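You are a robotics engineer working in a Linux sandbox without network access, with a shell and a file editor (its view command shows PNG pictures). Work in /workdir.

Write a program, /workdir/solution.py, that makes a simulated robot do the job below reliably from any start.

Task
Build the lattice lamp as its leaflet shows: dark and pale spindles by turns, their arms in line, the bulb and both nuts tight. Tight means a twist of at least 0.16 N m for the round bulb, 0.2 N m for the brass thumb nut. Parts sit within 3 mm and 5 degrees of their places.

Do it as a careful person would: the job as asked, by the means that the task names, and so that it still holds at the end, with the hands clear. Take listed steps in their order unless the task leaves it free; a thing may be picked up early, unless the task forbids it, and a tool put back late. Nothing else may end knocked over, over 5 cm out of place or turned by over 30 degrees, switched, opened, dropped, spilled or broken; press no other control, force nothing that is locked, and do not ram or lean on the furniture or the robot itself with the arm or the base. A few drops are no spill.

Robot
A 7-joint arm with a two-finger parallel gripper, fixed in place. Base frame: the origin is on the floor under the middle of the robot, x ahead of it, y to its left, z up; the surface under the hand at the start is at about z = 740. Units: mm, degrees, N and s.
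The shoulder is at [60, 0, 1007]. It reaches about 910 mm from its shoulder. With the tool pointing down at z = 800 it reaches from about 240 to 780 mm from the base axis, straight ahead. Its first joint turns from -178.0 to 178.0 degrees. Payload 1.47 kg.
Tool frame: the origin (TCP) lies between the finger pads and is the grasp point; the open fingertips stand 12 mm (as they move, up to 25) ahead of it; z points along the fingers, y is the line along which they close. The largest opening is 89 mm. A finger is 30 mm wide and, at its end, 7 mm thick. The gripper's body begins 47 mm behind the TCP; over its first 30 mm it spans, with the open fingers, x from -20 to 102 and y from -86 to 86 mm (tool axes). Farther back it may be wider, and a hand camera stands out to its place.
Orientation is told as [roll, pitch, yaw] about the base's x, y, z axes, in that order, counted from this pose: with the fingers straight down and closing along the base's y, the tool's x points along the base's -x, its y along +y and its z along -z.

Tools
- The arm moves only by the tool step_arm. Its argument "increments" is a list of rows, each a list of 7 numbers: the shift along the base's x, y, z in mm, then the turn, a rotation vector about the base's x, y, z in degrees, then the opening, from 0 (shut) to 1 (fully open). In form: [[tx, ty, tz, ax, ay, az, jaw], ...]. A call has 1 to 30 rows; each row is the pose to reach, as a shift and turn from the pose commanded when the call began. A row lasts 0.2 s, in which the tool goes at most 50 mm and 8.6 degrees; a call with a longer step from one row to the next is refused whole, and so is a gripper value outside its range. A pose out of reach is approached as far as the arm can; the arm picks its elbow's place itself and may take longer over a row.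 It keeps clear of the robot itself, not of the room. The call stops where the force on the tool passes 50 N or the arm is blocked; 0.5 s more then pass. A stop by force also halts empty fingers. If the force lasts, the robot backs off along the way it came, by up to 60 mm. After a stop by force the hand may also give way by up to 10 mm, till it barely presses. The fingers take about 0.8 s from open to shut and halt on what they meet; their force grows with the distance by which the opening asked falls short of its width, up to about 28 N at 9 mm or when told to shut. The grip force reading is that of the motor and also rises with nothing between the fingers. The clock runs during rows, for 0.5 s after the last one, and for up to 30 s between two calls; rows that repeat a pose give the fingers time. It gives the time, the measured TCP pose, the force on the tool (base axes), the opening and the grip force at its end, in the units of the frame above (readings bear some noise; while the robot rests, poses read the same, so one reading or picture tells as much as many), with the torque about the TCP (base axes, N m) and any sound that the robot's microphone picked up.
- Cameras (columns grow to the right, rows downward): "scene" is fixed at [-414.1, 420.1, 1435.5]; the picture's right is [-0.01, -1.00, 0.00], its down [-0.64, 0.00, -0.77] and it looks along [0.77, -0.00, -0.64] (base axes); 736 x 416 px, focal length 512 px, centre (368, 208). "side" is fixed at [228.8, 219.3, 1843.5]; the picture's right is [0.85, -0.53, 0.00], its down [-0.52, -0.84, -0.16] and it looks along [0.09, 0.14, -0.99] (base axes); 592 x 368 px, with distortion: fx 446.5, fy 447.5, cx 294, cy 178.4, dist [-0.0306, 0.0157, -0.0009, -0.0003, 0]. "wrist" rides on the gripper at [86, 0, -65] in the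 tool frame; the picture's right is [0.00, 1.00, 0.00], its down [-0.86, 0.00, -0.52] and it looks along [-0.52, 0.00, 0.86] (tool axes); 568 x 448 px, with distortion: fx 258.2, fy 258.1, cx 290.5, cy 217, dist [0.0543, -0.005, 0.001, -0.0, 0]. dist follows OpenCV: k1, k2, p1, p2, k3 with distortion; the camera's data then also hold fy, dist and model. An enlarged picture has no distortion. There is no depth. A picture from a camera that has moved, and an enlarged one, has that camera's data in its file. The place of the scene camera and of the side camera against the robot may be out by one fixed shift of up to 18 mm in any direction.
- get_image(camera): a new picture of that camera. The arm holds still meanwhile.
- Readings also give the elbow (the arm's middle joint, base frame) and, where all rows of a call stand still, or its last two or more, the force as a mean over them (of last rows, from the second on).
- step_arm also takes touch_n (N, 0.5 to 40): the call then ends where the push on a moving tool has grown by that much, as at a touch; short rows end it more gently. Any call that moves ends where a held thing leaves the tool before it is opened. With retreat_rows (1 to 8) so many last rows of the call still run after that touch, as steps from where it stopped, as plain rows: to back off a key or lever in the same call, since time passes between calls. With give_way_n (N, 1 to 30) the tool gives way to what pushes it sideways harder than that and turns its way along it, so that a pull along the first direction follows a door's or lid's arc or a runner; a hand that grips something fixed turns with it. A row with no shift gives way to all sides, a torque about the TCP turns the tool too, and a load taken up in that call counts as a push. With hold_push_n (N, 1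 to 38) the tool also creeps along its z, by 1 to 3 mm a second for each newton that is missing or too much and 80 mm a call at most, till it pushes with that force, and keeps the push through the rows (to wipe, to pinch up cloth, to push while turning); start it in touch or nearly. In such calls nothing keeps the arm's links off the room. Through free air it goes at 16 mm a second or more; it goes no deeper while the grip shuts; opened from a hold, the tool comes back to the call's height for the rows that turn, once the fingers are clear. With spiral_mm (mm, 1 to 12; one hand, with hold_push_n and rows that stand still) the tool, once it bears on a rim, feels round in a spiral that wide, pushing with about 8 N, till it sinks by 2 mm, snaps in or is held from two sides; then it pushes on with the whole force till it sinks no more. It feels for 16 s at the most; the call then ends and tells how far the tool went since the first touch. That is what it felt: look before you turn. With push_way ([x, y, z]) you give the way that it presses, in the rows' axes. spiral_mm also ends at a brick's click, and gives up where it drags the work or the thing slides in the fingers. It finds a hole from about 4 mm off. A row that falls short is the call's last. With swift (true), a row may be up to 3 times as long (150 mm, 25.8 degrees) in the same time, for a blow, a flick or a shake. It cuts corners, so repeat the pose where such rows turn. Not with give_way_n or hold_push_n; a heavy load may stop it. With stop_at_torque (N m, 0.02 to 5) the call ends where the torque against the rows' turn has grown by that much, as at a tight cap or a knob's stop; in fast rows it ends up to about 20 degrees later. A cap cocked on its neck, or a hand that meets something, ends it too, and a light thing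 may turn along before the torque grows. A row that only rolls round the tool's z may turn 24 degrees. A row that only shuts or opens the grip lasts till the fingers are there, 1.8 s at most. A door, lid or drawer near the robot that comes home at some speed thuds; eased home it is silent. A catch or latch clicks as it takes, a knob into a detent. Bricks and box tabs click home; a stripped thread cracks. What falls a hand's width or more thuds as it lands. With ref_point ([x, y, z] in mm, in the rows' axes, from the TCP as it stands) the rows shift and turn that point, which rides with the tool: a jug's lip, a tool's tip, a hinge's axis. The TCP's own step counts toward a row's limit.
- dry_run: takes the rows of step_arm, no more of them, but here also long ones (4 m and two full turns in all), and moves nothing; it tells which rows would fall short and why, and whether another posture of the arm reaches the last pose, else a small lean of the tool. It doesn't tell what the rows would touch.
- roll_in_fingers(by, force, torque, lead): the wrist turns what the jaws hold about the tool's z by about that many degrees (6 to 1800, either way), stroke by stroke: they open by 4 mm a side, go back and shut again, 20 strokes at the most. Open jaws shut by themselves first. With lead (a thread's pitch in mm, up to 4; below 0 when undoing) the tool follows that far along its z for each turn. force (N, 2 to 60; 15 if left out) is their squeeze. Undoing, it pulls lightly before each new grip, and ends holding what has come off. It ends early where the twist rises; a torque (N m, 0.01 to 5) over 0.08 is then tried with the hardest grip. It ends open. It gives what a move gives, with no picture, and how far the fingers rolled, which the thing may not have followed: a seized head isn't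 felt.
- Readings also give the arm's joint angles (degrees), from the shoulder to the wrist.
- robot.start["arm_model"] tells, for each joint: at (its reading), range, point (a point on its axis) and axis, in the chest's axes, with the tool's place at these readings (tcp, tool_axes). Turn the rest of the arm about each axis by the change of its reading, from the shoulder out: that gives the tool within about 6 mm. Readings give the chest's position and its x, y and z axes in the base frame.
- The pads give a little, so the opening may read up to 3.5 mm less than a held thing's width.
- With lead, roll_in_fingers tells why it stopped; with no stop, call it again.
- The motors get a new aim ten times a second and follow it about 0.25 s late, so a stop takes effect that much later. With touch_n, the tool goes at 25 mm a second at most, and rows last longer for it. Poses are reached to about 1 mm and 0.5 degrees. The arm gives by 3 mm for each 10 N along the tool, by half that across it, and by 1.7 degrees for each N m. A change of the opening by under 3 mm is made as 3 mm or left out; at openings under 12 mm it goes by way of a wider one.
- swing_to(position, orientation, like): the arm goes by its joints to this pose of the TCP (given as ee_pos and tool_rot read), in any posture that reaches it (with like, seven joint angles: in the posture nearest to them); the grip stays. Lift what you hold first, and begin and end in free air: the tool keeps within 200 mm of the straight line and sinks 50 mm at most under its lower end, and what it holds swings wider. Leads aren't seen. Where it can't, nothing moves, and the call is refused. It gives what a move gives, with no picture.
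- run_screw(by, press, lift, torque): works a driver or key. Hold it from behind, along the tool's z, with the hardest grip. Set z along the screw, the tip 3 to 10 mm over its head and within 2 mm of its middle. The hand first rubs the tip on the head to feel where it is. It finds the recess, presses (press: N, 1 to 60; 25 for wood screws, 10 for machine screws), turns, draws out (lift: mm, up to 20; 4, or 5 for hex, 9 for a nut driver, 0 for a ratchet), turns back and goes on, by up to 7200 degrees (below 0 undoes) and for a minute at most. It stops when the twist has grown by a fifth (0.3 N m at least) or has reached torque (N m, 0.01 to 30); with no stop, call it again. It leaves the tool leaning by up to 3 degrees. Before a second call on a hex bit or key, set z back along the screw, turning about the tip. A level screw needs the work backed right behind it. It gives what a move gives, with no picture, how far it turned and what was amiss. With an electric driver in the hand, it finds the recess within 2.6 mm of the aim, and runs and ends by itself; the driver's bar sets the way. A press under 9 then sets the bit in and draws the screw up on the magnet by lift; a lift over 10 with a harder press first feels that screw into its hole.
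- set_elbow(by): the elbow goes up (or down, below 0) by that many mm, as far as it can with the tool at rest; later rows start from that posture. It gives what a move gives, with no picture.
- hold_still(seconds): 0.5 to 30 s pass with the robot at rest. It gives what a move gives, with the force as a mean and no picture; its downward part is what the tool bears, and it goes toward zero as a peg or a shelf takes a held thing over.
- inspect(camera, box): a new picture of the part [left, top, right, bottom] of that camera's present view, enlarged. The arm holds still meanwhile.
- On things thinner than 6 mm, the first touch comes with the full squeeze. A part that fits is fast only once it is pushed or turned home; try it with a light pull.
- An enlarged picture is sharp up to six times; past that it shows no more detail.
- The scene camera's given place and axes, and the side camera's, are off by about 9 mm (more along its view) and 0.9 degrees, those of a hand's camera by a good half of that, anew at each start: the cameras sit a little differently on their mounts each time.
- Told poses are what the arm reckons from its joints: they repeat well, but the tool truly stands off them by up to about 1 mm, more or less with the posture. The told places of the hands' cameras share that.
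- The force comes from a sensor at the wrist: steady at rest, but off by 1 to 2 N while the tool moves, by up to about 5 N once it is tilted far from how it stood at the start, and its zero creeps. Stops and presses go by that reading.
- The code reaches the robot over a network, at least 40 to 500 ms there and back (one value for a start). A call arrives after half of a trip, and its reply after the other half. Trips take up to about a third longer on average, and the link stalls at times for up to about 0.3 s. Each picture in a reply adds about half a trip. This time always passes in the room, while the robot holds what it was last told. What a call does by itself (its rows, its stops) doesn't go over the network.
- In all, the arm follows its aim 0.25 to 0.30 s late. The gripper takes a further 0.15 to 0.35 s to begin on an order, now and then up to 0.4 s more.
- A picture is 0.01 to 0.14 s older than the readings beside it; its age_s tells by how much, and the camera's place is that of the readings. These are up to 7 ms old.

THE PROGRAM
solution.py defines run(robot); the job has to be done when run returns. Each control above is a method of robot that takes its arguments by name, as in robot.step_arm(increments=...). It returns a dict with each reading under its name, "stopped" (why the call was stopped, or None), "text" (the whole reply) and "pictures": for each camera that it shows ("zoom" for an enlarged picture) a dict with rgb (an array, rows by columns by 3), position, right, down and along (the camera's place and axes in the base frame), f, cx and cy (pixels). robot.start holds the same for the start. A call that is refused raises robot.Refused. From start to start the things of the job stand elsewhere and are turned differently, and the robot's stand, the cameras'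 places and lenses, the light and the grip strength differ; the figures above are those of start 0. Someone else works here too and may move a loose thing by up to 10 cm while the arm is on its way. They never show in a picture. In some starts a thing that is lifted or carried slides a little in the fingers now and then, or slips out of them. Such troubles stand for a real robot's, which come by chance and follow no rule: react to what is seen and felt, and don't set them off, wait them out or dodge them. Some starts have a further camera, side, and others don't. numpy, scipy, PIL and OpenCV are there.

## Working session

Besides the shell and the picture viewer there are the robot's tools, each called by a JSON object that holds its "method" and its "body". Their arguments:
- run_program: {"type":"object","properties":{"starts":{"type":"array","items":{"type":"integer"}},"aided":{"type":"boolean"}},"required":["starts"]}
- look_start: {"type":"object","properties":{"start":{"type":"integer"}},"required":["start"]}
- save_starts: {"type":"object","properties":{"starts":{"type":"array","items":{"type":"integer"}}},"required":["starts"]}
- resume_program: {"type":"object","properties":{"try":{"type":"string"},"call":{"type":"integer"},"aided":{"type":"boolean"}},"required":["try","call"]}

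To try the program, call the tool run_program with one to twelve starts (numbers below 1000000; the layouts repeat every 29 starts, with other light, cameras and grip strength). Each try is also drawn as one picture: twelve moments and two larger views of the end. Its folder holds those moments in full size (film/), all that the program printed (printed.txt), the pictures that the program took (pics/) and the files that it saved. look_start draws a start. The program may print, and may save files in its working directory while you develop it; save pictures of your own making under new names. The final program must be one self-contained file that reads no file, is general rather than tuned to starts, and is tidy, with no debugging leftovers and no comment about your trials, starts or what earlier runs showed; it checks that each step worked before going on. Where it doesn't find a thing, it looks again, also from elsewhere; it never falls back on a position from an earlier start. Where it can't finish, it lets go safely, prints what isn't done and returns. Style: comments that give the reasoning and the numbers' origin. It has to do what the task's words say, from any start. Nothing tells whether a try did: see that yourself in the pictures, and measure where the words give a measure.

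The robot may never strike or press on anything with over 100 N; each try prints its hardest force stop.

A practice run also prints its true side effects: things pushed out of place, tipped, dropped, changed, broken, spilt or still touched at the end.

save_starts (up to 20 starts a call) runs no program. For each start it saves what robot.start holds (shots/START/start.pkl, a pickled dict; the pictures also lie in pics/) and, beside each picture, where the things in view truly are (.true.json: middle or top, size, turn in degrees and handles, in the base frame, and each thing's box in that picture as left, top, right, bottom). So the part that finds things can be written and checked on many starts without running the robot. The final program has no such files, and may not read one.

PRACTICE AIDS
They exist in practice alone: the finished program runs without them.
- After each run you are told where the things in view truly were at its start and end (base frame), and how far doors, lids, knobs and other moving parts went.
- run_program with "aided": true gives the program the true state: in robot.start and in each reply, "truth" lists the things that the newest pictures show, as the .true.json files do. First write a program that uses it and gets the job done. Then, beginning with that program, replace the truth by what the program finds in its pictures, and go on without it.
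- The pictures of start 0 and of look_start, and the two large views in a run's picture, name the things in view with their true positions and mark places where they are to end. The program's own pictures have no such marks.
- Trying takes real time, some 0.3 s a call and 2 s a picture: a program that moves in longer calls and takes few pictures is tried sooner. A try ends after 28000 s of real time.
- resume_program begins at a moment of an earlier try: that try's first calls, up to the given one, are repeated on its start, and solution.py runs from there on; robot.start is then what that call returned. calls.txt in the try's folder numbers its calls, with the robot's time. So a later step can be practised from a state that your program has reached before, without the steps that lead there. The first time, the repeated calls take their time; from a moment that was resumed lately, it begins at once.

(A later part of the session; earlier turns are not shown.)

```bash
cd /workdir && cat src/50_arm.py src/60_plan.py src/70_work.py
```

```text
# ---------------------------------------------------------------------------
# Moving the arm.
# ---------------------------------------------------------------------------
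TOOL_DOWN = turn('y', 180.)     # the pose that told orientations are counted from
FULL_OPENING = 89.


class Arm:
    """The robot's controls in terms of tool poses."""

    def __init__(self, robot):
        self.robot = robot
        self.jaw = 1.
        self.note(robot.start)
        self.aim, self.free_force = self.pose, np.zeros(3)
        model = robot.start['arm_model']
        self.shoulder = np.array(robot.start['chest position']) + model['point'][0]
        self.camera = Camera(robot.start['pictures']['wrist'], self.pose)

    def note(self, reply):
        self.reply = reply
        self.pose = shift(*reply['ee_pos'])
        self.pose[:3, :3] = Rotation.from_euler('xyz', reply['tool_rot'], degrees=True).as_matrix()
        self.pose = self.pose @ TOOL_DOWN
        self.opening = reply['gripper_width']
        self.force = np.array(reply['wrist_force'])
        self.joints = np.array(reply['joint angles'])
        return reply['stopped']

    def rest(self):
        """Let the arm settle, which takes it longer than a call lasts, and read where it is.

        Rows count from the pose last commanded, which the joints' steps of 0.1 degrees miss by up to
        0.5 mm.  So that aim is kept track of, and drawn only part of the way to each reading."""
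        self.note(self.robot.hold_still(seconds=.5))
        miss = untwist(inverse(self.aim) @ self.pose)
        if np.linalg.norm(self.force - self.free_force) < 4:
            self.aim = self.aim @ twist(miss * (.4 if np.linalg.norm(miss[:3]) < 1.3 else .8))

    def view(self, picture):
        return View(picture, self.pose, self.opening, self.camera)

    def wide(self):
        self.rest()
        return self.view(self.robot.get_image(camera='wrist')['pictures']['wrist'])

    def zoom(self, points, margin=12.):
        """An enlarged picture of the points and so many mm around them."""
        self.rest()
        camera = self.camera
        local = apply(inverse(self.pose @ camera.mount @ camera.error), points)
        scale = camera.f / np.maximum(local[:, 2:], 20.)
        uv = camera.middle + scale * local[:, :2]
        low, high = np.clip([(uv - scale * margin).min(axis=0), (uv + scale * margin).max(axis=0)], 0, camera.size)
        size = camera.size * np.clip(((high - low) / camera.size).max(), .2, 1.)
        corner = np.clip((low + high - size) / 2, 0, camera.size - size)
        box = [int(v) for v in np.r_[corner, corner + size]]
        return self.view(self.robot.inspect(camera='wrist', box=box)['pictures']['zoom'])

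    def posture(self, T):
        """Wrist point, forearm direction, distance from the shoulder, wrist bend and roll, elbow up.

        From the arm's model: upper arm 298, forearm 351 with its axis 12.7 degrees off the line
        to the elbow, and a wrist that lies 247 behind the TCP and 76 beside the tool's axis."""
        z, x = T[..., :3, 2], T[..., :3, 0]
        wrist = knuckle = T[..., :3, 3] - 247 * z
        for _ in range(5):
            line = wrist - self.shoulder
            span = np.linalg.norm(line, axis=-1)
            corner = np.arccos(np.clip((span ** 2 + 351 ** 2 - 298 ** 2) / (2 * 351 * span), -1, 1))
            pitch = (np.arcsin(line[..., 2] / span) - corner - np.radians(12.7))[..., None]
            forearm = np.cos(pitch) * unit(line * [1, 1, 0]) + np.sin(pitch) * UP
            cos = (forearm * z).sum(axis=-1)
            beside = unit(forearm - cos[..., None] * z)
            wrist = knuckle - 76 * beside
        roll = np.arctan2((np.cross(beside, x) * z).sum(axis=-1), (beside * x).sum(axis=-1))
        return wrist, forearm, span, np.degrees(np.arccos(np.clip(cos, -1, 1))), np.degrees(roll)

    def strain(self, T):
        """A cost for each pose that grows toward the arm's limits and is endless beyond them."""
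        wrist, forearm, span, bend, roll = self.posture(T)
        sideways = unit(np.cross(UP, forearm))
        z = T[..., :3, 2]
        swivel = np.degrees(np.arctan2(np.abs((z * sideways).sum(axis=-1)), (z * np.cross(sideways, forearm)).sum(axis=-1)))
        near = np.minimum(*(np.linalg.norm((P - self.shoulder)[..., :2], axis=-1) for P in (wrist, T[..., :3, 3])))
        # Each limit with the stretch before it over which the cost rises to 1.
        limits = [(span, 642., 25.), (np.abs(roll), 166., 25.), (-bend, -18., 20.), (bend, 135., 20.),
                  (swivel, 105., 50.), (-near, -170., 70.)]
        return sum(np.where(value < limit, np.maximum(1 - (limit - value) / stretch, 0.), np.inf)
                   for value, limit, stretch in limits)

    def polar(self, T):
        """A pose as bearing and distance from the first joint, height, the tool's lean (2) and its roll."""
        line = T[:3, 3] - self.shoulder
        R = turn('z', -bearing(line))[:3, :3] @ T[:3, :3]
        axis = np.cross(-UP, R[:, 2])
        lean = unit(axis) * angle_between(-UP, R[:, 2])
        upright = Rotation.from_rotvec(-lean, degrees=True).as_matrix() @ R
        return np.array([bearing(line), np.hypot(*line[:2]), T[2, 3], lean[0], lean[1], -bearing(upright[:, 0])])

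    def from_polar(self, v):
        lean = twist(np.r_[0, 0, 0, np.radians(v[3:5]), 0])
        return (shift(*self.shoulder[:2], v[2]) @ turn('z', v[0]) @ shift(v[1]) @ lean
                @ turn('z', -v[5]) @ turn('x', 180.))

    def arc(self, start, end):
        """Poses round the first joint; the roll takes the way that the last joint allows."""
        a, b = self.polar(start), self.polar(end)
        a[5] = self.joints[6] + wrap(a[5] - self.joints[6])
        roll = self.posture(end)[4]
        b[5] = roll + wrap(b[5] - roll)
        fine = [self.from_polar(a + t * (b - a)) for t in np.linspace(0, 1, 9)]
        count = 8 * max(self.steps(p, q, 42., 7.5) for p, q in zip(fine, fine[1:]))
        return [self.from_polar(a + t * (b - a)) for t in np.linspace(0, 1, int(count) + 2)[1:]]

    @staticmethod
    def steps(start, end, mm, degrees):
        change = untwist(inverse(start) @ end)
        return max(np.linalg.norm(change[:3]) / mm, np.degrees(np.linalg.norm(change[3:])) / degrees)

    def line(self, start, end, mm=35.):
        count = int(self.steps(start, end, mm, min(7.5, mm / 3))) + 1
        spin = untwist(inverse(start) @ end) * [0, 0, 0, 1, 1, 1]
        return [shift(*t * (end[:3, 3] - start[:3, 3])) @ start @ twist(t * spin)
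                for t in np.linspace(0, 1, count + 1)[1:]]

    def rows(self, poses, origin):
        return [[float(v) for v in np.r_[T[:3, 3] - origin[:3, 3],
                                         np.degrees(untwist(T @ inverse(origin))[3:]), self.jaw]] for T in poses]

    def command(self, control, **arguments):
        """Run one of the controls that choose their own way; tells why it stopped."""
        stopped = self.note(getattr(self.robot, control)(**arguments))
        self.aim = self.pose
        return stopped

    def follow(self, poses, **options):
        """Go through the poses; tells why the arm stopped, if it did."""
        while poses:
            # A call's turn is kept under half a turn, where rotation vectors flip.
            count = 1
            while count < min(len(poses), 30) and self.steps(self.aim, poses[count], 1e9, 150.) < 1:
                count += 1
            stopped = self.note(self.robot.step_arm(increments=self.rows(poses[:count], self.aim), **options))
            lost = stopped or 'hold_push_n' in options or self.steps(poses[count - 1], self.pose, 10., 4.) > 1
            self.aim = self.pose if lost else poses[count - 1]
            if stopped:
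                return stopped
            poses = poses[count:]
        return None

    def glide(self, target, mm=35., **options):
        return self.follow(self.line(self.aim, target, mm), **options)

    def raise_elbow(self):
        """The arm's model holds with the elbow on top; it drifts from there on long ways."""
        if abs(self.joints[2]) > 20 and abs(self.joints[1]) > 12:
            self.command('set_elbow', by=200)

    def set_opening(self, width):
        self.jaw = float(np.clip(width / FULL_OPENING, 0., 1.))
        return self.follow([self.aim])


# ---------------------------------------------------------------------------
# Choosing grips and ways.
# ---------------------------------------------------------------------------
PLAY = 5.       # how far each finger stands off a part before it is taken and after it is let go
REGRASP = 4.    # the cost of standing a part up and taking it anew
Plan = collections.namedtuple('Plan', 'cost thing grip take goal put final')


class Planner:
    """Rates tool poses by the arm's reach and the hand's room."""

    def __init__(self, arm, table):
        self.arm, self.table = arm, table

    def costs(self, relief, tools, width, rise):
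        """For tool poses that are come to from so far above."""
        cost = np.maximum(self.arm.strain(tools), self.arm.strain(shift(z=rise) @ tools))
        fingers, body = hand_points(round(width + 2 * PLAY))
        wrist, forearm = self.arm.posture(tools)[:2]
        ball = np.vstack([circle(70., -20., 25.)[0], circle(45., -60., 25.)[0]])
        at_wrist = np.tile(np.eye(4), (len(tools), 1, 1))
        at_wrist[:, :3, 3] = wrist
        for poses, points, weight in ((tools, fingers, .5), (tools, body, 1.5), (at_wrist, ball, 1.5)):
            open_ = np.isfinite(cost)
            cost[open_] += weight * relief.crowding(poses[open_], points)
        return cost

    def rate(self, relief, kind, pose, options, rise):
        """For each grip its least cost on a part at this pose, and the part's symmetric pose that gives it."""
        alike = pose @ symmetries(kind)
        tools = alike[None] @ np.array([grip.tool for grip in options])[:, None]
        cost = self.costs(relief, tools.reshape(-1, 4, 4), max(grip.width for grip in options), rise)
        cost = cost.reshape(len(options), -1) + np.where(tools[..., 2, 2] < -.2, 0., np.inf)
        cost += .5 * (np.degrees(np.arccos(np.clip(-tools[..., 2, 2], -1, 1))) / 50.) ** 2
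        return cost.min(axis=1), alike[cost.argmin(axis=1)]

    def stations(self, thing, relief):
        """Places where a part can be stood up and taken anew, each as a list of poses."""
        others = self.table.others(thing)
        turns = range(0, 180, 15) if len(symmetries(thing.kind)) < 24 else (0,)
        holes = []
        if 'spindle' in thing.kind:
            holes = [apply(rack.pose, [x, 0, 20 - TENON]) for rack in self.table.all('rack') for x in RACK_HOLES]
        elif thing.kind == 'bulb':
            holes = [apply(holder.pose, [0, 0, 6]) for holder in self.table.all('holder')]
        holes = [p for p in holes if all(np.linalg.norm((t.pose[:3, 3] - p)[:2]) > 15 or t.kind in ('rack', 'holder')
                                         for t in others)]
        spots = []
        if thing.kind not in ('bulb', 'panel'):
            spots = grid(700., 35.) + [*self.arm.shoulder[:2], TABLE]
            spots = spots[self.table.on_top(spots) > thing.shape.radius + 40]
            reach = thing.shape.solids[0].half[0] + 25
            ring = np.vstack([circle(r, 9., 12.)[0] for r in spaced(0., reach, 12.)])
            spots = list(spots[relief.room([shift(*p) for p in spots], ring) >= 15])

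        def handy(p):
            return abs(np.linalg.norm((p - self.arm.shoulder)[:2]) - 470) + .3 * np.linalg.norm(p - thing.centre)

        # A spindle on the bare table stands on a tenon 7 mm across, so holes go first.
        return [(extra, [shift(*p) @ turn('z', yaw) for yaw in turns])
                for extra, places in ((0., holes), (4. * ('spindle' in thing.kind), spots))
                for p in sorted(places, key=handy)[:3]]

    def plan(self, thing, goal, rise, barred=()):
        """The best way to get the thing to the goal: at once, or else first to a station."""
        relief = Relief(self.table.others(thing))
        options = [grip for grip in grips(thing.kind) if grip not in barred]
        own = np.array([grip.cost for grip in options])
        take, sources = self.rate(relief, thing.kind, thing.pose, options, 50.)
        put, goals = np.full(len(options), np.inf), np.zeros_like(sources)
        final = np.flatnonzero([grip.final for grip in options])
        put[final], goals[final] = self.rate(relief, thing.kind, goal, [options[k] for k in final], rise)

        def moving(k, cost, to, last):
            return Plan(cost, thing, options[k], sources[k] @ options[k].tool, to, to @ options[k].tool, last)

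        k = (own + take + put).argmin()
        best = moving(k, (own + take + put)[k], goals[k], True)
        first, second = (np.argsort(own + cost)[:count] for cost, count in ((take, 10), (put, 4)))
        least = REGRASP + (own + take).min() + (own + put).min()
        if least < best.cost:
            for extra, poses in self.stations(thing, relief):
                for pose in poses if least + extra < best.cost else ():
                    via, places = self.rate(relief, thing.kind, pose, [options[k] for k in np.r_[first, second]], 50.)
                    down, on = (own + take)[first] + via[:len(first)], (own + put)[second] + via[len(first):]
                    cost = REGRASP + extra + down.min() + on.min()
                    if cost < best.cost:
                        best = moving(first[down.argmin()], cost, places[down.argmin()], False)
        return best

    def within_reach(self, poses):
        """The poses, drawn toward the first joint where they are too far out."""
        poses = np.array(poses)
        for _ in range(80):
            far = self.arm.posture(poses)[2] > 641.
            poses[far, :2, 3] -= 3. * unit(poses[far, :2, 3] - self.arm.shoulder[:2])
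        return list(poses)

    def way(self, target, held=None):
        """Legs from here to the target: up, round the first joint and down, as low as is safe."""
        arm, relief = self.arm, Relief(self.table.others(held))
        points = np.vstack(hand_points(round(arm.opening)))
        if held:
            points = np.vstack([points, thinned(apply(inverse(arm.pose) @ held.pose, held.shape.skin), 4.)])
        ways = []
        level = max(arm.pose[2, 3], target[2, 3])
        for height in [None] + list(np.arange(level, max(level + 1, TABLE + 440.), 20.)):
            a, b = (T if height is None else shift(z=height - T[2, 3]) @ T for T in (arm.pose, target))
            legs = [self.within_reach(leg) for leg in (arm.line(arm.pose, a), arm.arc(a, b), arm.line(b, target))]
            legs[-1][-1] = target
            poses = [arm.pose] + sum(legs, [])
            fine = [T for p, q in zip(poses, poses[1:]) for T in arm.line(p, q, 11.)]
            cost = np.minimum(relief.crowding(fine, points), 50.).sum()
            ways.append((cost + .01 * ((height or level - 20.) - level), legs))
            if cost < .1:
                break
        return min(ways, key=lambda way: way[0])[1]


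# ---------------------------------------------------------------------------
# Handling the parts.
# ---------------------------------------------------------------------------
class Hitch(Exception):
    """A step did not go as expected."""


def squared(seen, planned):
    """A part's pose in the closed hand: the pads centre it, and leave it its place and lean in their plane."""
    change = untwist(seen @ inverse(planned))
    return twist(change * [1, 0, 1, 0, 1, 0]) @ planned


class Worker:
    """Looks for things, takes them and puts them down."""

    def __init__(self, robot):
        self.robot = robot
        self.arm = Arm(robot)
        self.table = Table(self.arm.camera)
        self.planner = Planner(self.arm, self.table)
        self.held = self.in_hand = None
        scene = robot.start['pictures']['scene']        # the fixed camera is aimed at the work
        eye, along = np.array(scene['position']), np.array(scene['along'])
        self.middle = eye + along * (TABLE - eye[2]) / along[2]

    def station(self, azimuth, distance, side):
        """A pose to look down from, above the leaflet, with the camera to one side of the arm."""
        return (shift(*self.arm.shoulder[:2]) @ turn('z', azimuth)
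                @ hand_pose((distance, 0., TABLE + 340.), 90. * side, -15.))

    def sweep(self):
        """Pictures of the whole table, from two arcs round the robot."""
        arm, views = self.arm, []
        arm.glide(shift(z=max(0., TABLE + 340. - arm.pose[2, 3])) @ arm.pose)
        middle = bearing(self.middle - arm.shoulder)
        for azimuth, distance, side in ([(middle + 14 * k - 9, 400., 1) for k in range(-4, 5)]
                                        + [(middle + 11 * k + 6, 590., -1) for k in range(5, -6, -1)]):
            arm.follow(arm.arc(arm.pose, self.station(azimuth, distance, side)))
            views.append(arm.wide())
        return views

    def survey(self):
        arm, table = self.arm, self.table
        views = self.sweep()
        table.find_plinth(views, self.middle)
        table.things = [table.plinth]
        fingers = []
        for opening in (50., 20.):
            arm.set_opening(opening)
            fingers.append(arm.zoom(apply(arm.pose, finger_outline(50.).ends.reshape(-1, 3)), 8.))
        table.calibrate(views, fingers)
        table.recognise(views, dict(KIT))

    def track(self):
        if self.held:
            self.held.pose = self.arm.pose @ self.in_hand

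    def travel(self, target):
        self.arm.raise_elbow()
        self.track()
        for leg in self.planner.way(target, self.held):
            if len(leg) > 1 or self.arm.steps(self.arm.pose, leg[0], 1., .5) > 1:
                stopped = self.arm.follow(leg)
                if stopped:
                    raise Hitch(stopped)
        self.arm.raise_elbow()
        self.track()

    def look(self, thing, reach=6.):
        view = self.arm.zoom(apply(thing.pose, thing.shape.skin), reach + 6.)
        self.table.settle(thing, [view], reach)
        if 'spindle' in thing.kind and thing.lean < 20:
            self.table.find_arms(thing, [view])
        return match(thing, [view], self.table.others(thing))[0]

    def take(self, plan):
        arm, thing = self.arm, plan.thing
        arm.set_opening(plan.grip.width + 2 * PLAY + 4)
        arm.glide(shift(z=45) @ plan.take)
        stopped = arm.glide(plan.take, 5., touch_n=6.)
        if stopped:
            raise Hitch(stopped)
        arm.set_opening(0.)
        print('grip', arm.opening, arm.reply['grip_force'], arm.force)
        arm.rest()
        self.held, self.in_hand = thing, squared(inverse(arm.pose) @ thing.pose, inverse(plan.grip.tool))
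        arm.glide(shift(z=14) @ arm.aim, 5.)
        arm.glide(shift(z=36) @ arm.aim, 15.)
        self.track()

    def look_in_hand(self, view=None):
        thing = self.held
        self.track()
        view = view or self.arm.zoom(apply(thing.pose, thing.shape.skin), 8.)
        fit(thing, [view], self.table.others(thing), doubt([1., .02, 1., .03, 1.5, .03], self.arm.pose))
        change = inverse(self.arm.pose) @ thing.pose @ inverse(self.in_hand)
        self.in_hand = change @ self.in_hand
        score = match(thing, [view], self.table.others(thing))
        print('in hand', score, untwist(change)[:3], np.degrees(untwist(change)[3:]))
        return score
```

```bash
cd /workdir && cat dev/h.py dev/x4.py dev/dv.py dev/sh.py dev/ed.py; cat runs/014_start0/log.txt | cut -c1-220 | head -120
```

```text
# ---- development harness ----
import pickle, time, builtins, os
from PIL import Image
np.set_printoptions(suppress=True,precision=2,linewidth=170)
_log=open('log.txt','w')
def print(*a): builtins.print(*a,file=_log,flush=True)
def show(T): return np.r_[T[:3,3].round(1), Rotation.from_matrix(T[:3,:3]).as_euler('xyz',degrees=True).round(1)].tolist()
class Proxy:
    def __init__(s,robot,n=0): s.r=robot; s.n=n; s.start=robot.start; s.Refused=robot.Refused
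    def __getattr__(s,name):
        def call(**k):
            r=getattr(s.r,name)(**k); s.n+=1
            if name not in ('get_image','inspect','hold_still'):
                o={a:b for a,b in k.items() if a!='increments'}
                inc=k.get('increments'); d=f"{len(inc)}x{np.round(inc[-1],1).tolist()}" if inc else ''
                if name=='dry_run': print(f'  #{s.n} dry',r['text'][:200]); return r
                print(f"  #{s.n} {name if name!='step_arm' else ''}{d}{o or ''} -> {r['ee_pos']} F{r['wrist_force']} T{r['ft_torque']} w{r['gripper_width']} {'j'+str(np.round(r['joint angles']).astype(int).tolist()) if len(k.get('increments',()))>8 else ''} {(r['stopped'] or '')[:70]}".replace(', ',',').replace('.0,',',').replace('.0]',']'))
                t=r['text']
                if name in('roll_in_fingers',) or 'sound' in t or 'spiral_mm' in k: print('    TEXT',' | '.join(l for l in t.split('\n') if not l.startswith(('ee_pos','tool_rot','wrist_f','ft_t','gripper_w','grip_f','joint a','elbow','chest','time'))))
            return r
        return call
def overlay(view,things,others=()):
    im=(255*(view.rgb/255.)**.7).astype('uint8')
    for t in things:
        X,n=view.outline(t.shape,t.pose,[o for o in others if o is not t])
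        for u in view.project(X)[0]: cv2.circle(im,(int(round(u[0])),int(round(u[1]))),0,(0,255,255),-1)
    return im
def state(w): 
    return dict(n=w.robot.n,things=[(t.kind,t.pose.copy(),t.built) for t in w.table.things],outline=w.table.outline,error=w.arm.camera.error,mount=w.arm.camera.mount,tone=w.arm.camera.table_tone,jaw=w.arm.jaw,aim=w.arm.aim,
        held=w.table.things.index(w.held) if w.held else None,in_hand=w.in_hand,extra={k:v for k,v in vars(w).items() if isinstance(v,(int,float,str,list,np.ndarray))})
def checkpoint(w,name=''):
    os.makedirs('ck',exist_ok=True); d=state(w); d['start']=w.start0; pickle.dump(d,open(f'ck/{w.robot.n}.pkl','wb')); print('CHECKPOINT',w.robot.n,name)
_W=[]
def _view(s,picture,_old=Arm.view):
    v=_old(s,picture)
    if _W:
        w=_W[0]; w.track(); os.makedirs('v',exist_ok=True); v.n=w.robot.n
        pickle.dump(dict(state(w),pic=picture,tool=s.pose,opening=s.opening),open(f'v/{v.n}.pkl','wb'))
    return v
Arm.view=_view
def _match(thing,views,others,_old=match):
    r=_old(thing,views,others)
    if _W and len(views)<=2 and views and hasattr(views[-1],'n'):
        v=views[-1]; v.drawn=getattr(v,'drawn',{}); v.drawn[id(thing)]=Thing(thing.kind,thing.pose.copy(),thing.shape)
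        Image.fromarray(overlay(v,v.drawn.values())).save(f'v/{v.n}.jpg',quality=92)
    return r
match=_match
def begin(robot,ck=None,cls=None):
    cls=cls or Worker
    if ck is None:
        w=cls(Proxy(robot)); w.start0={k:v for k,v in robot.start.items()}
    else:
        d=pickle.load(open(f'/workdir/runs/{ck[0]}/ck/{ck[1]}.pkl','rb')); p=Proxy(robot,d['n']); p.start=d['start']; w=cls(p); w.start0=d['start']
        vars(w).update(d['extra']); w.arm.note(robot.start); w.arm.jaw=d['jaw']; w.arm.aim=d.get('aim',w.arm.pose); w.arm.camera.error=d['error']; w.arm.camera.table_tone=d['tone']; w.table.outline=d['outline']
        for k,T,b in d['things']: t=Thing(k,T); t.built=b; w.table.things.append(t)
        w.table.plinth=w.table.things[0]; w.held=None if d['held'] is None else w.table.things[d['held']]; w.in_hand=d['in_hand']
    _W.append(w); return w
def side(w,p,h=70,cam='scene',name=None):
    sc=w.start0['pictures'][cam]; c=np.array(p)-sc['position']; d=c@sc['along']; u=sc['cx']+sc['f']*(c@sc['right'])/d; v=sc['cy']+sc['f']*(c@sc['down'])/d; r=sc['f']*h/d; H,W=sc['rgb'].shape[:2]
    pic=w.robot.inspect(camera=cam,box=[max(0,u-r*1.3),max(0,v-r),min(W,u+r*1.3),min(H,v+r)])['pictures']['zoom']
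    os.makedirs('v',exist_ok=True); Image.fromarray((255*(pic['rgb'][...,:3]/255.)**.7).astype('uint8')).save(f'v/{w.robot.n}s.jpg',quality=92); pickle.dump(pic,open(f'v/{w.robot.n}s.pkl','wb'))
def fetch(w,thing,goal,rise):
    p=w.planner.plan(thing,goal,rise); print('plan',p.cost,p.grip.tilt,p.final,show(p.take),show(p.put))
    w.arm.set_opening(p.grip.width+2*PLAY+4); w.travel(shift(z=60)@p.take); print('look',w.look(thing),show(thing.pose))
    q=w.planner.plan(thing,goal,rise); print('plan',q.cost,q.grip.tilt,q.final,show(q.take),show(q.put))
    if w.arm.steps(p.take,q.take,15,10)>1: w.travel(shift(z=60)@q.take)
    w.take(q); return q

def insert(w,p,entry,name,over=1.5):
    a,tb,t=w.arm,w.table,w.held; place=inverse(tb.plinth.pose)@p.goal
    w.travel(shift(z=entry+18)@p.put)
    v=a.zoom(np.vstack([apply(t.pose,t.shape.skin),apply(p.goal,[0,0,entry])]),12); w.look_in_hand(v)
    old=tb.plinth.pose; fit(tb.plinth,[v],tb.others(tb.plinth),doubt([1,1,.3,.05,.05,.2])); print('plinth',match(tb.plinth,[v],tb.others(tb.plinth)),show(inverse(old)@tb.plinth.pose))
    goal=tb.plinth.pose@place; put=goal@inverse(w.in_hand)
    a.glide(shift(z=entry+4)@put,10.); s=a.glide(shift(z=max(entry-6,-over))@put,1.,touch_n=8.); print('ENTRY',name,a.pose[2,3]-put[2,3]-entry,a.force)
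    if s and a.pose[2,3]-put[2,3]>3:
        side(w,apply(goal,[0,0,entry]),40); checkpoint(w,'stuck')
        a.follow([a.aim]*2,hold_push_n=6.,spiral_mm=4.,push_way=[0,0,-1]); print('AFTER',a.pose[:3,3]-put[:3,3]-[0,0,entry]); put=shift(*(a.pose[:2,3]-put[:2,3]))@put; s=None
    if not s and a.pose[2,3]-put[2,3]>6: s=a.glide(shift(z=5)@put,4.,touch_n=10.)
    if not s: s=a.glide(shift(z=-over)@put,1.,touch_n=8.)
    print('SEAT',name,a.pose[:3,3]-put[:3,3],a.force); t.pose=goal; return goal
def release(w,p,goal):
    a,t=w.arm,w.held
    a.set_opening(p.grip.width+2*PLAY); w.held=None; t.pose=goal; t.built=p.final
    a.glide(shift(z=15)@a.aim,5.); a.glide(shift(z=45)@a.aim,15.); side(w,t.centre,60)
    v=a.zoom(apply(t.pose,t.shape.skin),10); c=Thing(t.kind,goal.copy()); fit(c,[v],w.table.others(t),doubt([2,2,.5,1,1,5])); print('CHECK',match(c,[v],w.table.others(t)),show(inverse(goal)@c.pose))
def best(w,kind,goal,rise): return min((w.planner.plan(t,goal,rise) for t in w.table.all(kind) if not t.built),key=lambda p:p.cost).thing
def run(robot):
    w=begin(robot); w.survey(); w.arm.set_opening(40); checkpoint(w,'survey'); a=w.arm; tb=w.table
    for t in w.table.things: print(t.kind,show(t.pose),getattr(t,'dbg',''))
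    for x in (-ROD_X,ROD_X):
        g=tb.plinth.pose@shift(x,ROW,BAR_TOP); p=fetch(w,best(w,'post',g,180),g,180); release(w,p,insert(w,p,ROD_TOP-BAR_TOP,'post')); checkpoint(w,'post')
    for k in (-2,2,-1,1,0):
        g=tb.plinth.pose@shift(k*PITCH,ROW,BAR_TOP-TENON); p=fetch(w,best(w,('dark','pale')[k%2]+' spindle',g,30),g,30); assert p.final; release(w,p,insert(w,p,TENON,'sp')); checkpoint(w,'sp')
import sys, glob, pickle, time, json
sys.path.insert(0,'/workdir/dev')
from PIL import Image
import functools
for _f in sorted(glob.glob('/workdir/src/*.py')): exec(compile(open(_f).read(),_f,'exec'))
if 'finger_screen' not in globals():
    @functools.lru_cache(None)
    def finger_screen(w): return Shape(*[Box((-17,17),sorted((s*(w/2-1),s*(w/2+14))),(-45,27)) for s in (1,-1)])
    SHAPES={}
_C=Camera
def Camera():
    c=_C.__new__(_C); c.mount=shift(86,0,-65)@turn('z',90)@turn('x',-31.13); c.error=np.eye(4); c.table_tone=np.array([5.05,.03,.12],np.float32); return c
def oldview(p,cam):
    T=np.eye(4); T[:3,:3]=p['R']; T[:3,3]=p['p']; return View(p,T,p['width'],cam)
def overlay(view,things,others=(),s=2,crop=True,gamma=.7,pad=12):
    im=cv2.resize((255*(view.rgb/255.)**gamma).astype('uint8'),None,fx=s,fy=s,interpolation=cv2.INTER_CUBIC); al=[]
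    for t in things:
        X,n=view.outline(t.shape,t.pose,[o for o in others if o is not t]); uv=(view.project(X)[0]+.5)*s-.5; al.append(uv)
        for u in uv: cv2.circle(im,(int(round(u[0])),int(round(u[1]))),1 if s>1.5 else 0,(0,255,255),-1)
    if crop and sum(map(len,al)):
        al=np.vstack(al); lo=np.maximum(al.min(0)-pad*s,0).astype(int); hi=(al.max(0)+pad*s).astype(int); im=im[lo[1]:hi[1],lo[0]:hi[0]]
    return im
def hs(ims):
    h=max(i.shape[0] for i in ims); return np.hstack([np.pad(i,((0,h-i.shape[0]),(0,2),(0,0))) for i in ims])
def vs(ims):
    w=max(i.shape[1] for i in ims); return np.vstack([np.pad(i,((0,2),(0,w-i.shape[1]),(0,0))) for i in ims])
def sv(im,n='m'): Image.fromarray(im).save(f'/workdir/v/{n}.png')
def show(T): return np.r_[T[:3,3].round(1), Rotation.from_matrix(T[:3,:3]).as_euler('xyz',degrees=True).round(2)].tolist()
def tune(build,dims,thing,views,others=(),steps=(1.,.5,.25,.1),fixed=(),refit=None):
    "coordinate search of dims on a sharp edge score"
    def score():
        thing.shape=SHAPES[thing.kind]=build(**dims); tot=0;n=0
        for v in views:
            X,nn=v.outline(thing.shape,thing.pose,others,gap=3.)
            if len(X)<3: continue
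            o,s,sg=v.nearest_edges(X,nn,slack); tot+=(s*(np.exp(-.5*(o/sg)**2)-.4)).sum()
        return tot
    for st in steps:
        slack=max(st*.9,.25)
        for rep in range(2):
            for k in dims:
                if k in fixed: continue
                x=dims[k]; c=[]
                for d in (-1,-.5,0,.5,1):
                    dims[k]=x+d*st; c.append((score(),-abs(d),dims[k]))
                dims[k]=round(max(c)[2],3)
            score()
            if refit: refit(slack)
    return dims
np.set_printoptions(suppress=True,precision=2,linewidth=170)
def onz(v,uv,z):
    r=v.ray(np.array(uv,float)); e=v.pose[:3,3]; return e+r*(z-e[2])/r[2]
def tri(*pairs):
    A=np.zeros((3,3));b=np.zeros(3)
    for v,uv in pairs:
        r=unit(v.ray(np.array(uv,float))); M=np.eye(3)-np.outer(r,r); A+=M; b+=M@v.pose[:3,3]
    return np.linalg.solve(A,b)
def truth(s):
    tr=json.load(open(f'/workdir/shots/{s}/pics/000_scene.true.json')); return tr if isinstance(tr,list) else tr['things']
STARTS=(1,2,4,8,10,13,14,17,18,19)
def loadworld(s):
    L=pickle.load(open(f'/workdir/runs/007_start{s}/log.pkl','rb')); cam=Camera(); th,ol,cam.error,cam.table_tone=pickle.load(open(f'/workdir/dev/world{s}.pkl','rb'))
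    tb=Table(cam); tb.things=[Thing(*x) for x in th]; tb.plinth=tb.things[0]; tb.outline=ol
    return tb,[oldview(p,cam) for p in L[:20]]
def loadview(run,n,cam=None):
    d=pickle.load(open(sorted(glob.glob(f'/workdir/runs/*{run}'))[-1]+f'/v/{n}.pkl','rb'))
    if cam is None: cam=Camera(); cam.error=d['error']; cam.mount=d.get('mount',cam.mount); cam.table_tone=d['tone']
    v=View(d['pic'],d['tool'],d['opening'],cam); v.d=d
    v.things=[Thing(k,T) for k,T,b in d['things']]; v.held=None if d['held'] is None else v.things[d['held']]
    return v
def loadside(run,n):
    p=pickle.load(open(sorted(glob.glob(f'/workdir/runs/*{run}'))[-1]+f'/v/{n}s.pkl','rb')); return View(p,shift(0,0,5000),50,Camera())
import sys,glob,re,numpy as np
from PIL import Image, ImageDraw
d=sys.argv[1]; d=d if '/' in d else sorted(glob.glob(f'/workdir/runs/*{d}*'))[-1]
fs=sorted(glob.glob(d+'/v/*.jpg'),key=lambda f:int(re.findall(r'\d+',f.split('/')[-1])[0]))
if len(sys.argv)>2 and sys.argv[2]!='-': fs=[f for f in fs if eval(sys.argv[2],{'n':int(re.findall(r'\d+',f.split('/')[-1])[0]),'s':f.endswith('s.jpg')})]
W=int(sys.argv[3]) if len(sys.argv)>3 else 480; C=max(1,min(len(fs),1500//W)); H=W*448//568
M=Image.new('RGB',(W*C,H*((len(fs)+C-1)//C)))
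for k,f in enumerate(fs):
    im=Image.open(f); im.thumbnail((W,H),Image.LANCZOS); ImageDraw.Draw(im).text((3,3),f.split('/')[-1][:-4],fill='red'); M.paste(im,(k%C*W,k//C*H))
M.save('/workdir/v/m.png'); print(d,len(fs))
def sub(p,*pairs):
    p='/workdir/'+p; s=open(p).read()
    for a,b in pairs:
        assert a in s,(p,a); s=s.replace(a,b)
    open(p,'w').write(s)
def cut(p,a,b,new):
    p='/workdir/'+p; s=open(p).read(); i=s.index(a); j=s.index(b,i) if b else len(s); open(p,'w').write(s[:i]+new+s[j:])
  #1 1x[0,0,14.4,0,0,0,1] -> [256.5,278,1080.2] F[0.1,-0.1,0] T[0.01,0.01,-0.01] w88.8  
  #2 15x[186.9,-391.6,0,13.9,10.4,-105.8,1] -> [443.3,-114.2,1079.9] F[0.5,-0.3,-0.1] T[0.04,0.07,0.02] w88.8 j[16,-18,-35,114,5,81,-92] 
  #5 3x[16.2,96.3,-0,-0,-0,14,1] -> [459.2,-16.8,1079.8] F[0.3,-0.1,0.3] T[0.03,0.04,0.01] w88.8  
  #8 3x[-7.5,97.1,0.1,0,-0,14,1] -> [452.2,79.9,1080.1] F[0.3,0,0.4] T[-0.01,0.03,0] w88.8  
  #11 3x[-31.1,92.5,-0.1,0,-0,14.1,1] -> [420.9,172.7,1079.7] F[0.4,-0.1,0.2] T[0.01,0.05,0.01] w88.8  
  #14 3x[-52.5,82.3,0.2,-0,-0,14,1] -> [368.4,254.7,1080.4] F[0,0.1,0.3] T[-0.02,-0.02,0.01] w88.8  
  #17 3x[-70.8,67.2,-0.1,0,-0,14,1] -> [297.3,321.4,1080.1] F[-0.2,-0.1,0.3] T[0.01,-0.04,-0.01] w88.8  
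  #20 3x[-85,47.9,-0.1,0,-0.1,14,1] -> [212.7,370,1080.1] F[-0.2,0.1,0.2] T[-0.02,-0.03,0] w88.8  
  #23 3x[-94,26,-0,-0,0.1,14,1] -> [118.5,395.5,1080.2] F[-0.2,0.2,0.2] T[-0.03,-0.05,-0.01] w88.8  
  #26 3x[-97.3,2.6,-0.1,-0,0.1,14,1] -> [21.2,398.2,1080.3] F[-0.3,0.2,0] T[-0.02,-0.05,0] w88.8  
  #29 20x[-133.3,140.2,-0.1,-3.6,-7.9,-144.8,1] -> [-112.5,539,1079.5] F[0.6,-0.1,0.4] T[0.02,0.1,0.02] w88.8 j[89,22,32,74,-22,90,78] 
  #30 3x[-25.4,17.6,-0,6.3,-2,-21.1,1] -> [-137.3,556.1,1079.9] F[0.9,-0.2,0.2] T[0.03,0.13,0.03] w88.8  
  #33 3x[109.8,27.4,0,0,0,-11,1] -> [-27.2,583.7,1079.7] F[0.6,-0.1,0] T[0.02,0.09,0] w88.8  
  #36 3x[112.9,6,0.1,-0,-0,-11,1] -> [85,589.6,1080.7] F[0.6,-0.2,0.8] T[0.04,0.12,0.01] w88.8  
  #39 3x[112,-15.9,-0.1,-0,0,-11.1,1] -> [197.1,574,1079.8] F[0.4,-0.2,0.2] T[0.03,0.07,0.01] w88.8  
  #42 3x[107,-36.7,0.2,-0,-0,-11,1] -> [304.7,537.3,1079.9] F[0.5,0,-0.1] T[0,0.07,-0.01] w88.8  
  #45 3x[97.8,-56.6,0,0,0,-11,1] -> [401.9,480.8,1080.4] F[0.4,-0.2,0] T[0.04,0.07,0] w88.8  
  #48 3x[85.4,-74.2,-0.2,-0,-0,-11,1] -> [487.5,406.2,1079.8] F[0.1,-0.3,-0.2] T[0.03,0.02,0.01] w88.8  
  #51 3x[69.8,-89.1,0.1,0,-0,-11.1,1] -> [557.2,317.4,1079.2] F[0.2,0.1,-0.2] T[-0.02,0.01,0] w88.8  
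  #54 3x[51.4,-100.7,0.2,-0,0,-11,1] -> [608.4,216.9,1080] F[-0.1,0.1,-0.2] T[-0.02,-0.01,0] w88.8  
  #57 3x[31.2,-108.6,-0.2,-0,0,-11,1] -> [639.9,107.9,1079.2] F[0.2,0,-0.2] T[-0.01,0.03,-0.01] w88.8  
  #60 3x[10,-112.5,0.1,0,0,-11,1] -> [650.3,-5.1,1079.9] F[-0.4,0.2,-0.1] T[-0.04,-0.06,0.02] w88.8  
  #63 1x[0,0,0,0,0,0,0.6] -> [650.3,-4.8,1079.8] F[-0.1,0,-0.1] T[0,-0.02,0] w49.9  
  #66 1x[0,0,0,0,0,0,0.2] -> [650.3,-4.8,1079.8] F[-0.1,0,0] T[0.01,-0.02,0] w19.9  
  #69 1x[0,0,0,0,0,0,0.4] -> [650.3,-4.8,1079.8] F[0,0,-0.1] T[-0.01,0,0] w40.0  
CHECKPOINT 69 survey
plinth [443.8, 390.3, 739.6, -0.0, 0.0, -49.4] 
middle rail [102.2, 535.4, 739.9, -0.0, 0.0, 135.6] (0.8, 0.81, 'to', 0.36)
pegs [184.0, 570.6, 739.6, -0.0, -0.0, 146.8] (0.72, 0.82, 'ra', 0.41)
top rail [347.2, 270.1, 739.8, 0.0, -0.0, 123.5] (0.63, 0.92, 'mi', 0.45)
rack [642.7, 148.3, 739.8, 0.0, -0.0, 134.9] (0.7, 0.64, 'pe', 0.44)
rack [293.1, 646.3, 739.8, -0.0, -0.0, 135.1] (0.66, 0.71, 'pe', 0.44)
leaflet [628.1, 435.2, 740.2, -0.0, 0.1, -49.4] (0.72, 0.51)
panel [711.2, 258.5, 754.8, -0.3, -0.4, 131.1] (0.61, 0.28)
stand [711.2, 258.5, 740.0, 0.0, 0.0, 131.1] (0, 0)
nut [436.6, 107.4, 740.0, -0.0, -0.0, 0.0] (0.84, 0.94)
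nut [502.0, 109.4, 740.0, 0.0, -0.0, -0.0] (0.79, 0.94)
post [144.1, 359.0, 740.0, -0.0, -0.0, 0.0] (0.75, 0.69, 'da', 0.38)
bulb [653.8, 20.0, 740.1, -0.0, -0.0, 0.0] (0.67, 0.78)
post [219.9, 796.4, 740.0, 0.0, -0.0, 0.0] (0.72, 0.66, 'da', 0.32)
post [440.1, 606.7, 739.9, 0.0, -0.0, 0.0] (0.69, 0.68, 'da', 0.35)
post [112.1, 665.9, 750.8, -176.4, 89.1, -119.8] (0.62, 0.82, 'da', 0.33)
dark spindle [397.5, 637.8, 740.0, 0.0, -0.0, 16.8] (0.57, 0.59, 'po', 0.32)
dark spindle [327.1, 612.3, 750.9, -0.0, -0.0, 135.0] (0.57, 0.58)
dark spindle [316.6, 770.2, 740.0, -0.0, -0.0, 71.2] (0.57, 0.56, 'po', 0.34)
dark spindle [362.7, 712.6, 740.0, 0.0, -0.0, 81.8] (0.55, 0.58, 'po', 0.35)
pale spindle [665.5, 206.2, 739.9, 0.0, 0.0, 133.4] (0.56, 0.51)
pale spindle [592.1, 100.4, 739.9, -0.0, -0.0, 139.0] (0.56, 0.51)
dark spindle [259.4, 680.4, 750.8, 0.0, -0.0, 134.8] (0.57, 0.48)
pale spindle [710.5, 80.1, 750.9, 0.0, -0.0, 136.9] (0.55, 0.42)
pale spindle [575.2, 216.2, 751.0, -0.0, -0.0, 135.2] (0.52, 0.46)
pale spindle [609.2, 182.1, 751.0, 0.0, -0.0, 135.9] (0.52, 0.42)
plan 1.8398175386288291 40 True [149.7, 357.6, 790.8, 180.0, 40.0, -15.0] [339.1, 442.8, 832.4, -180.0, 40.0, 160.6]
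  #70 1x[0,0,0,0,0,0,0.4] -> [650.3,-4.8,1079.8] F[-0.2,0,0.1] T[0,-0.04,0] w36.8  
  #71 20x[-500.5,362.4,-0,46.9,35.7,69.3,0.4] -> [149.3,357.1,1079.6] F[-0.1,0.2,0.3] T[-0.03,-0.08,-0.01] w36.8 j[44,-15,7,120,38,94,62] 
  #72 7x[-0,0,-229,0,0,0,0.4] -> [149.6,357.7,850.9] F[0.1,0.5,0.7] T[-0.07,-0.1,0.02] w36.8  
look 0.6877424756782029 [144.2, 358.7, 739.5, 0.0, 0.1, -0.0]
plan 1.8378921794583452 40 True [138.7, 360.2, 790.3, -180.0, 39.9, 165.0] [339.1, 442.8, 832.4, -180.0, 40.0, 160.6]
  #75 21x[-8.4,2.1,-0.4,14.5,-31.2,141.7,0.4] -> [140.8,359.6,850.7] F[1,-0.5,0.1] T[0.07,0.15,0.01] w36.8 j[56,-5,32,143,-26,49,-19] 
  #76 6x[-2.4,0.6,-0.1,-24,-11,34.6,0.4] -> [139.2,360.4,851] F[1.8,-0.4,0.2] T[0.04,0.23,0] w36.8  
  #77 1x[0,0,0,0,0,0,0.4] -> [139.3,360.2,850.8] F[1.9,-0.4,0] T[0.05,0.22,0.01] w36.8  
  #78 1x[0,0,-15,-0,0,0,0.4] -> [138.8,360.5,835.7] F[1.7,-0.5,0.2] T[0.07,0.21,0.02] w36.8  
  #79 9x[0,0,-45,0,0,0,0.4]{'touch_n': 6.0} -> [139,360.6,791] F[1.7,-0.3,0.2] T[0.03,0.21,0] w36.8 j[64,15,32,137,-52,62,-29] 
  #80 1x[0,0,0,0,0,0,0] -> [138.9,360.6,791.2] F[1.8,-0.4,0.5] T[0.05,0.21,0.01] w22.8  
grip 22.8 27.4 [ 1.8 -0.4  0.5]
  #82 3x[0,0,14,0,0,0,0] -> [138.8,360.4,804.4] F[1.7,-0.5,0] T[0.07,0.2,0.01] w22.8  
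  #83 3x[0,0,36,0,0,0,0] -> [138.7,359.9,840.5] F[1.5,-0.6,-0.2] T[0.06,0.16,0.02] w22.8  
  #84 6x[-0.1,-0.4,177.7,-0.1,0,-0.2,0] -> [138.2,359.9,1019] F[1.8,-0.4,-0.1] T[0.04,0.2,0] w22.8  
  #85 6x[200.4,82.9,0,0.2,-0.2,-4.1,0] -> [339,443.2,1018.6] F[1.5,-0.3,-0.2] T[0.03,0.17,0] w22.8  
in hand (np.float64(0.28103201801909067), 399) [-0.53  0.   -0.86] [-0.    2.94  0.  ]
plinth (np.float64(0.6686986431918643), 92) [-0.3, -0.1, -0.0, 0.0, -0.0, -0.0]
  #88 2x[-10.5,3.7,-14.2,-1.2,-3,-0.1,0] -> [328.4,446.5,1004.2] F[1.9,-0.4,-0.1] T[0.05,0.2,-0.01] w22.8  
  #89 10x[0,0,-10,0,0,0,0]{'touch_n': 8.0} -> [328.1,446.6,1000.6] F[1.4,-0.7,1] T[0.04,0.22,-0.01] w22.8 j[53,11,26,107,-50,77,-64] stopped in row 10: the force on the tool changed by as much as was ask
ENTRY post 0.42423335475893964 [ 1.4 -0.7  1. ]
CHECKPOINT 90 stuck
  #91 2x[0,0,0,0,0,0,0]{'hold_push_n': 6,'spiral_mm': 4,'push_way': [0,0,-1]} -> [326.8,446.4,999.9] F[3.1,1.1,5.1] T[0.09,0.01,0] w22.8  
    TEXT mean force: [1.24, -0.59, 5.8] | joints allow a turn about the tool's z of: [240.0, -110.0] | the tool went since the first touch: [-1.4, -0.3, -0.5]
AFTER [-1.64 -0.19 -0.28]
  #92 30x[0,0,-119.1,-0.1,0.3,2,0]{'touch_n': 10.0} -> [326.7,446.1,999.6] F[1.5,-0.4,-0.2] T[0.04,0.17,-0.01] w22.8 j[52,12,26,106,-49,79,-63] stopped in row 3: the force on the tool changed by as much as was aske
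SEAT post [ -0.1   -0.3  167.42] [ 1.5 -0.4 -0.2]
  #93 1x[0,0,0,0,0,0,0.4] -> [326.7,445.2,999.8] F[1.6,-0.4,0] T[0.03,0.18,-0.02] w34.0  
  #94 4x[0,0,15,0,0,0,0.4] -> [326.4,445.6,1014.8] F[1.6,-0.3,0] T[0.02,0.17,-0.03] w34.0  
  #95 3x[0,0,45,0,0,0,0.4] -> [325.7,445.2,1060.1] F[1.7,-0.5,0] T[0.05,0.17,-0.01] w34.0  
CHECK (0.0, 0) [0.0, 0.0, 0.0, 0.0, 0.0, 0.0]
CHECKPOINT 98 post
plan 2.015017876644077 40 True [443.0, 601.7, 790.8, -180.0, 40.0, -60.0] [480.8, 279.4, 832.4, 180.0, 40.0, -64.4]
  #99 1x[0,0,0,0,0,0,0.4] -> [326.5,445.2,1059.6] F[1.8,-0.4,-0.1] T[0.04,0.17,-0.02] w37.9  
  #100 21x[73,99.8,-132.9,65.2,17.4,-132.5,0.4] -> [399.8,545.8,927.2] F[0.5,-0.3,0.4] T[0.02,0.05,0.02] w37.9 j[41,26,17,94,0,46,36] 
  #101 12x[43.4,56.2,-75.9,3.1,52.1,-69.5,0.4] -> [443.1,601.6,851.1] F[0.7,-0.2,0.8] T[-0.04,0.02,0.03] w37.9 j[37,50,17,74,34,50,86] 
look 0.6999850816323616 [440.4, 607.0, 739.4, 0.1, 0.1, -0.0]
plan 2.0173023081816934 40 True [443.3, 601.9, 790.2, -180.0, 40.1, -60.0] [480.8, 279.4, 832.4, 180.0, 40.0, -64.4]
  #104 1x[0,0,0,0,0,0,0.4] -> [442.9,601.5,851] F[0.8,-0.2,0.8] T[-0.04,0.03,0.04] w37.9  
  #105 1x[0.4,0.2,-15.6,0.1,0.1,-0.1,0.4] -> [442.9,601.9,835.4] F[0.8,-0.1,0.7] T[-0.04,0.02,0.05] w37.9  
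  #106 10x[0,0,-45,0,0,0,0.4]{'touch_n': 6.0} -> [443.2,602,790.5] F[0.8,-0.3,0.8] T[-0.03,0.03,0.04] w37.9 j[37,55,18,74,35,45,82] 
  #107 1x[0,0,0,0,0,0,0] -> [443.2,601.9,790.8] F[0.8,-0.3,1.1] T[-0.03,0.04,0.04] w23.2  
grip 23.2 27.4 [ 0.8 -0.3  1.1]
  #109 3x[0,0,14,0,0,0,0] -> [443.3,601.7,803.8] F[0.9,-0.1,0.9] T[-0.07,0.02,0.06] w23.2  
  #110 3x[0,0,36,0,0,0,0] -> [443.1,601.7,839.7] F[1,0,0.7] T[-0.06,0.03,0.05] w23.2  
  #111 6x[-0.2,-0.2,177.9,-0.1,-0.1,-0.1,0] -> [443.2,601.7,1017.9] F[0.6,-0.3,0.9] T[-0.04,-0.01,0.02] w23.2  
  #112 9x[37.7,-322.3,0,0,0.1,-4.3,0] -> [480.4,278.8,1017.5] F[1,-0.2,0.6] T[-0.06,0.06,0.06] w23.2 j[9,8,8,106,40,77,68] 
  #113 1x[0,0,0,0,-0,0,0] -> [480.7,279.3,1017.6] F[0.9,-0.3,0.8] T[-0.04,0.03,0.05] w23.2  
in hand (np.float64(0.5174970377681746), 416) [ 1.3  0.  -1.3] [-0.    0.07  0.  ]
plinth (np.float64(0.7889082841372761), 71) [0.2, 0.1, -0.1, -0.0, 0.0, -0.0]
  #116 2x[0.7,-0.9,-13.3,-0.2,-0.1,-0.1,0] -> [481.8,278.8,1005.9] F[0.9,0,1.3] T[-0.1,0.01,0.06] w23.2  
  #117 10x[0,0,-10,0,0,0,0]{'touch_n': 8.0} -> [481.4,278.5,994.7] F[1.1,-0.2,0.8] T[-0.06,0.05,0.07] w23.2 j[10,8,8,109,40,74,67] 
ENTRY post -6.018426210003099 [ 1.1 -0.2  0.8]
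  #118 30x[0,0,-117.8,0,0,0,0]{'touch_n': 10.0} -> [481.4,278.8,877.4] F[0.8,-0.4,0.8] T[-0.03,0.02,0.05] w23.2 j[10,17,9,116,44,60,57] 
  #119 10x[0,0,-39.2,0,0,0,0]{'touch_n': 10.0} -> [481.4,278.8,837.8] F[1,-0.3,0.8] T[-0.04,0.05,0.07] w23.2 j[10,22,9,117,45,56,53] 
  #120 7x[0,0,-6.5,0,0,0,0]{'touch_n': 8.0} -> [481.7,278.9,832.8] F[-0.1,-0.6,3.9] T[-0.08,0.1,0.06] w23.2  
SEAT post [0.33 0.5  0.08] [-0.1 -0.6  3.9]
  #121 1x[0,0,0,0,0,0,0.4] -> [481.4,278.6,831.3] F[0.9,-0.2,0.9] T[-0.07,0.02,0.06] w33.1  
  #122 3x[0,0,15,0,0,0,0.4] -> [481.3,278.8,846.6] F[0.9,-0.2,0.8] T[-0.04,0.05,0.06] w33.1  
  #123 3x[0,0,45,0,0,0,0.4] -> [481.3,277.7,891.8] F[0.9,-0.2,0.9] T[-0.06,0.03,0.06] w33.1  
CHECK (np.float64(0.6522212711322773), 589) [-0.1, 0.7, -0.1, 0.2, 0.9, -0.0]
CHECKPOINT 126 post
plan 2.241260331755192 30 True [264.6, 675.0, 803.8, 180.0, 30.0, -45.2] [369.6, 411.7, 825.5, 180.0, 30.0, -49.5]
  #127 1x[0,0,0,0,0,0,0.4] -> [481.2,277.9,891.3] F[0.8,-0.1,1] T[-0.08,0.02,0.06] w30.4  
  #128 4x[-0.1,-0.3,120,-0.1,-0.1,-0.1,0.4] -> [481.4,277.6,1011.7] F[0.9,-0.2,1] T[-0.06,0.04,0.06] w30.4  
  #129 13x[-216.6,397.1,0,-8.1,-5.5,19.4,0.4] -> [264.5,675.5,1011] F[0.1,0.1,0.2] T[-0.03,-0.03,0] w30.4 j[54,42,20,59,15,70,109] 
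  #130 5x[-0,0,-147.5,0,-0,0,0.4] -> [264.6,674.7,864.7] F[0.1,0.1,1.1] T[-0.08,-0.08,0] w30.4  
```

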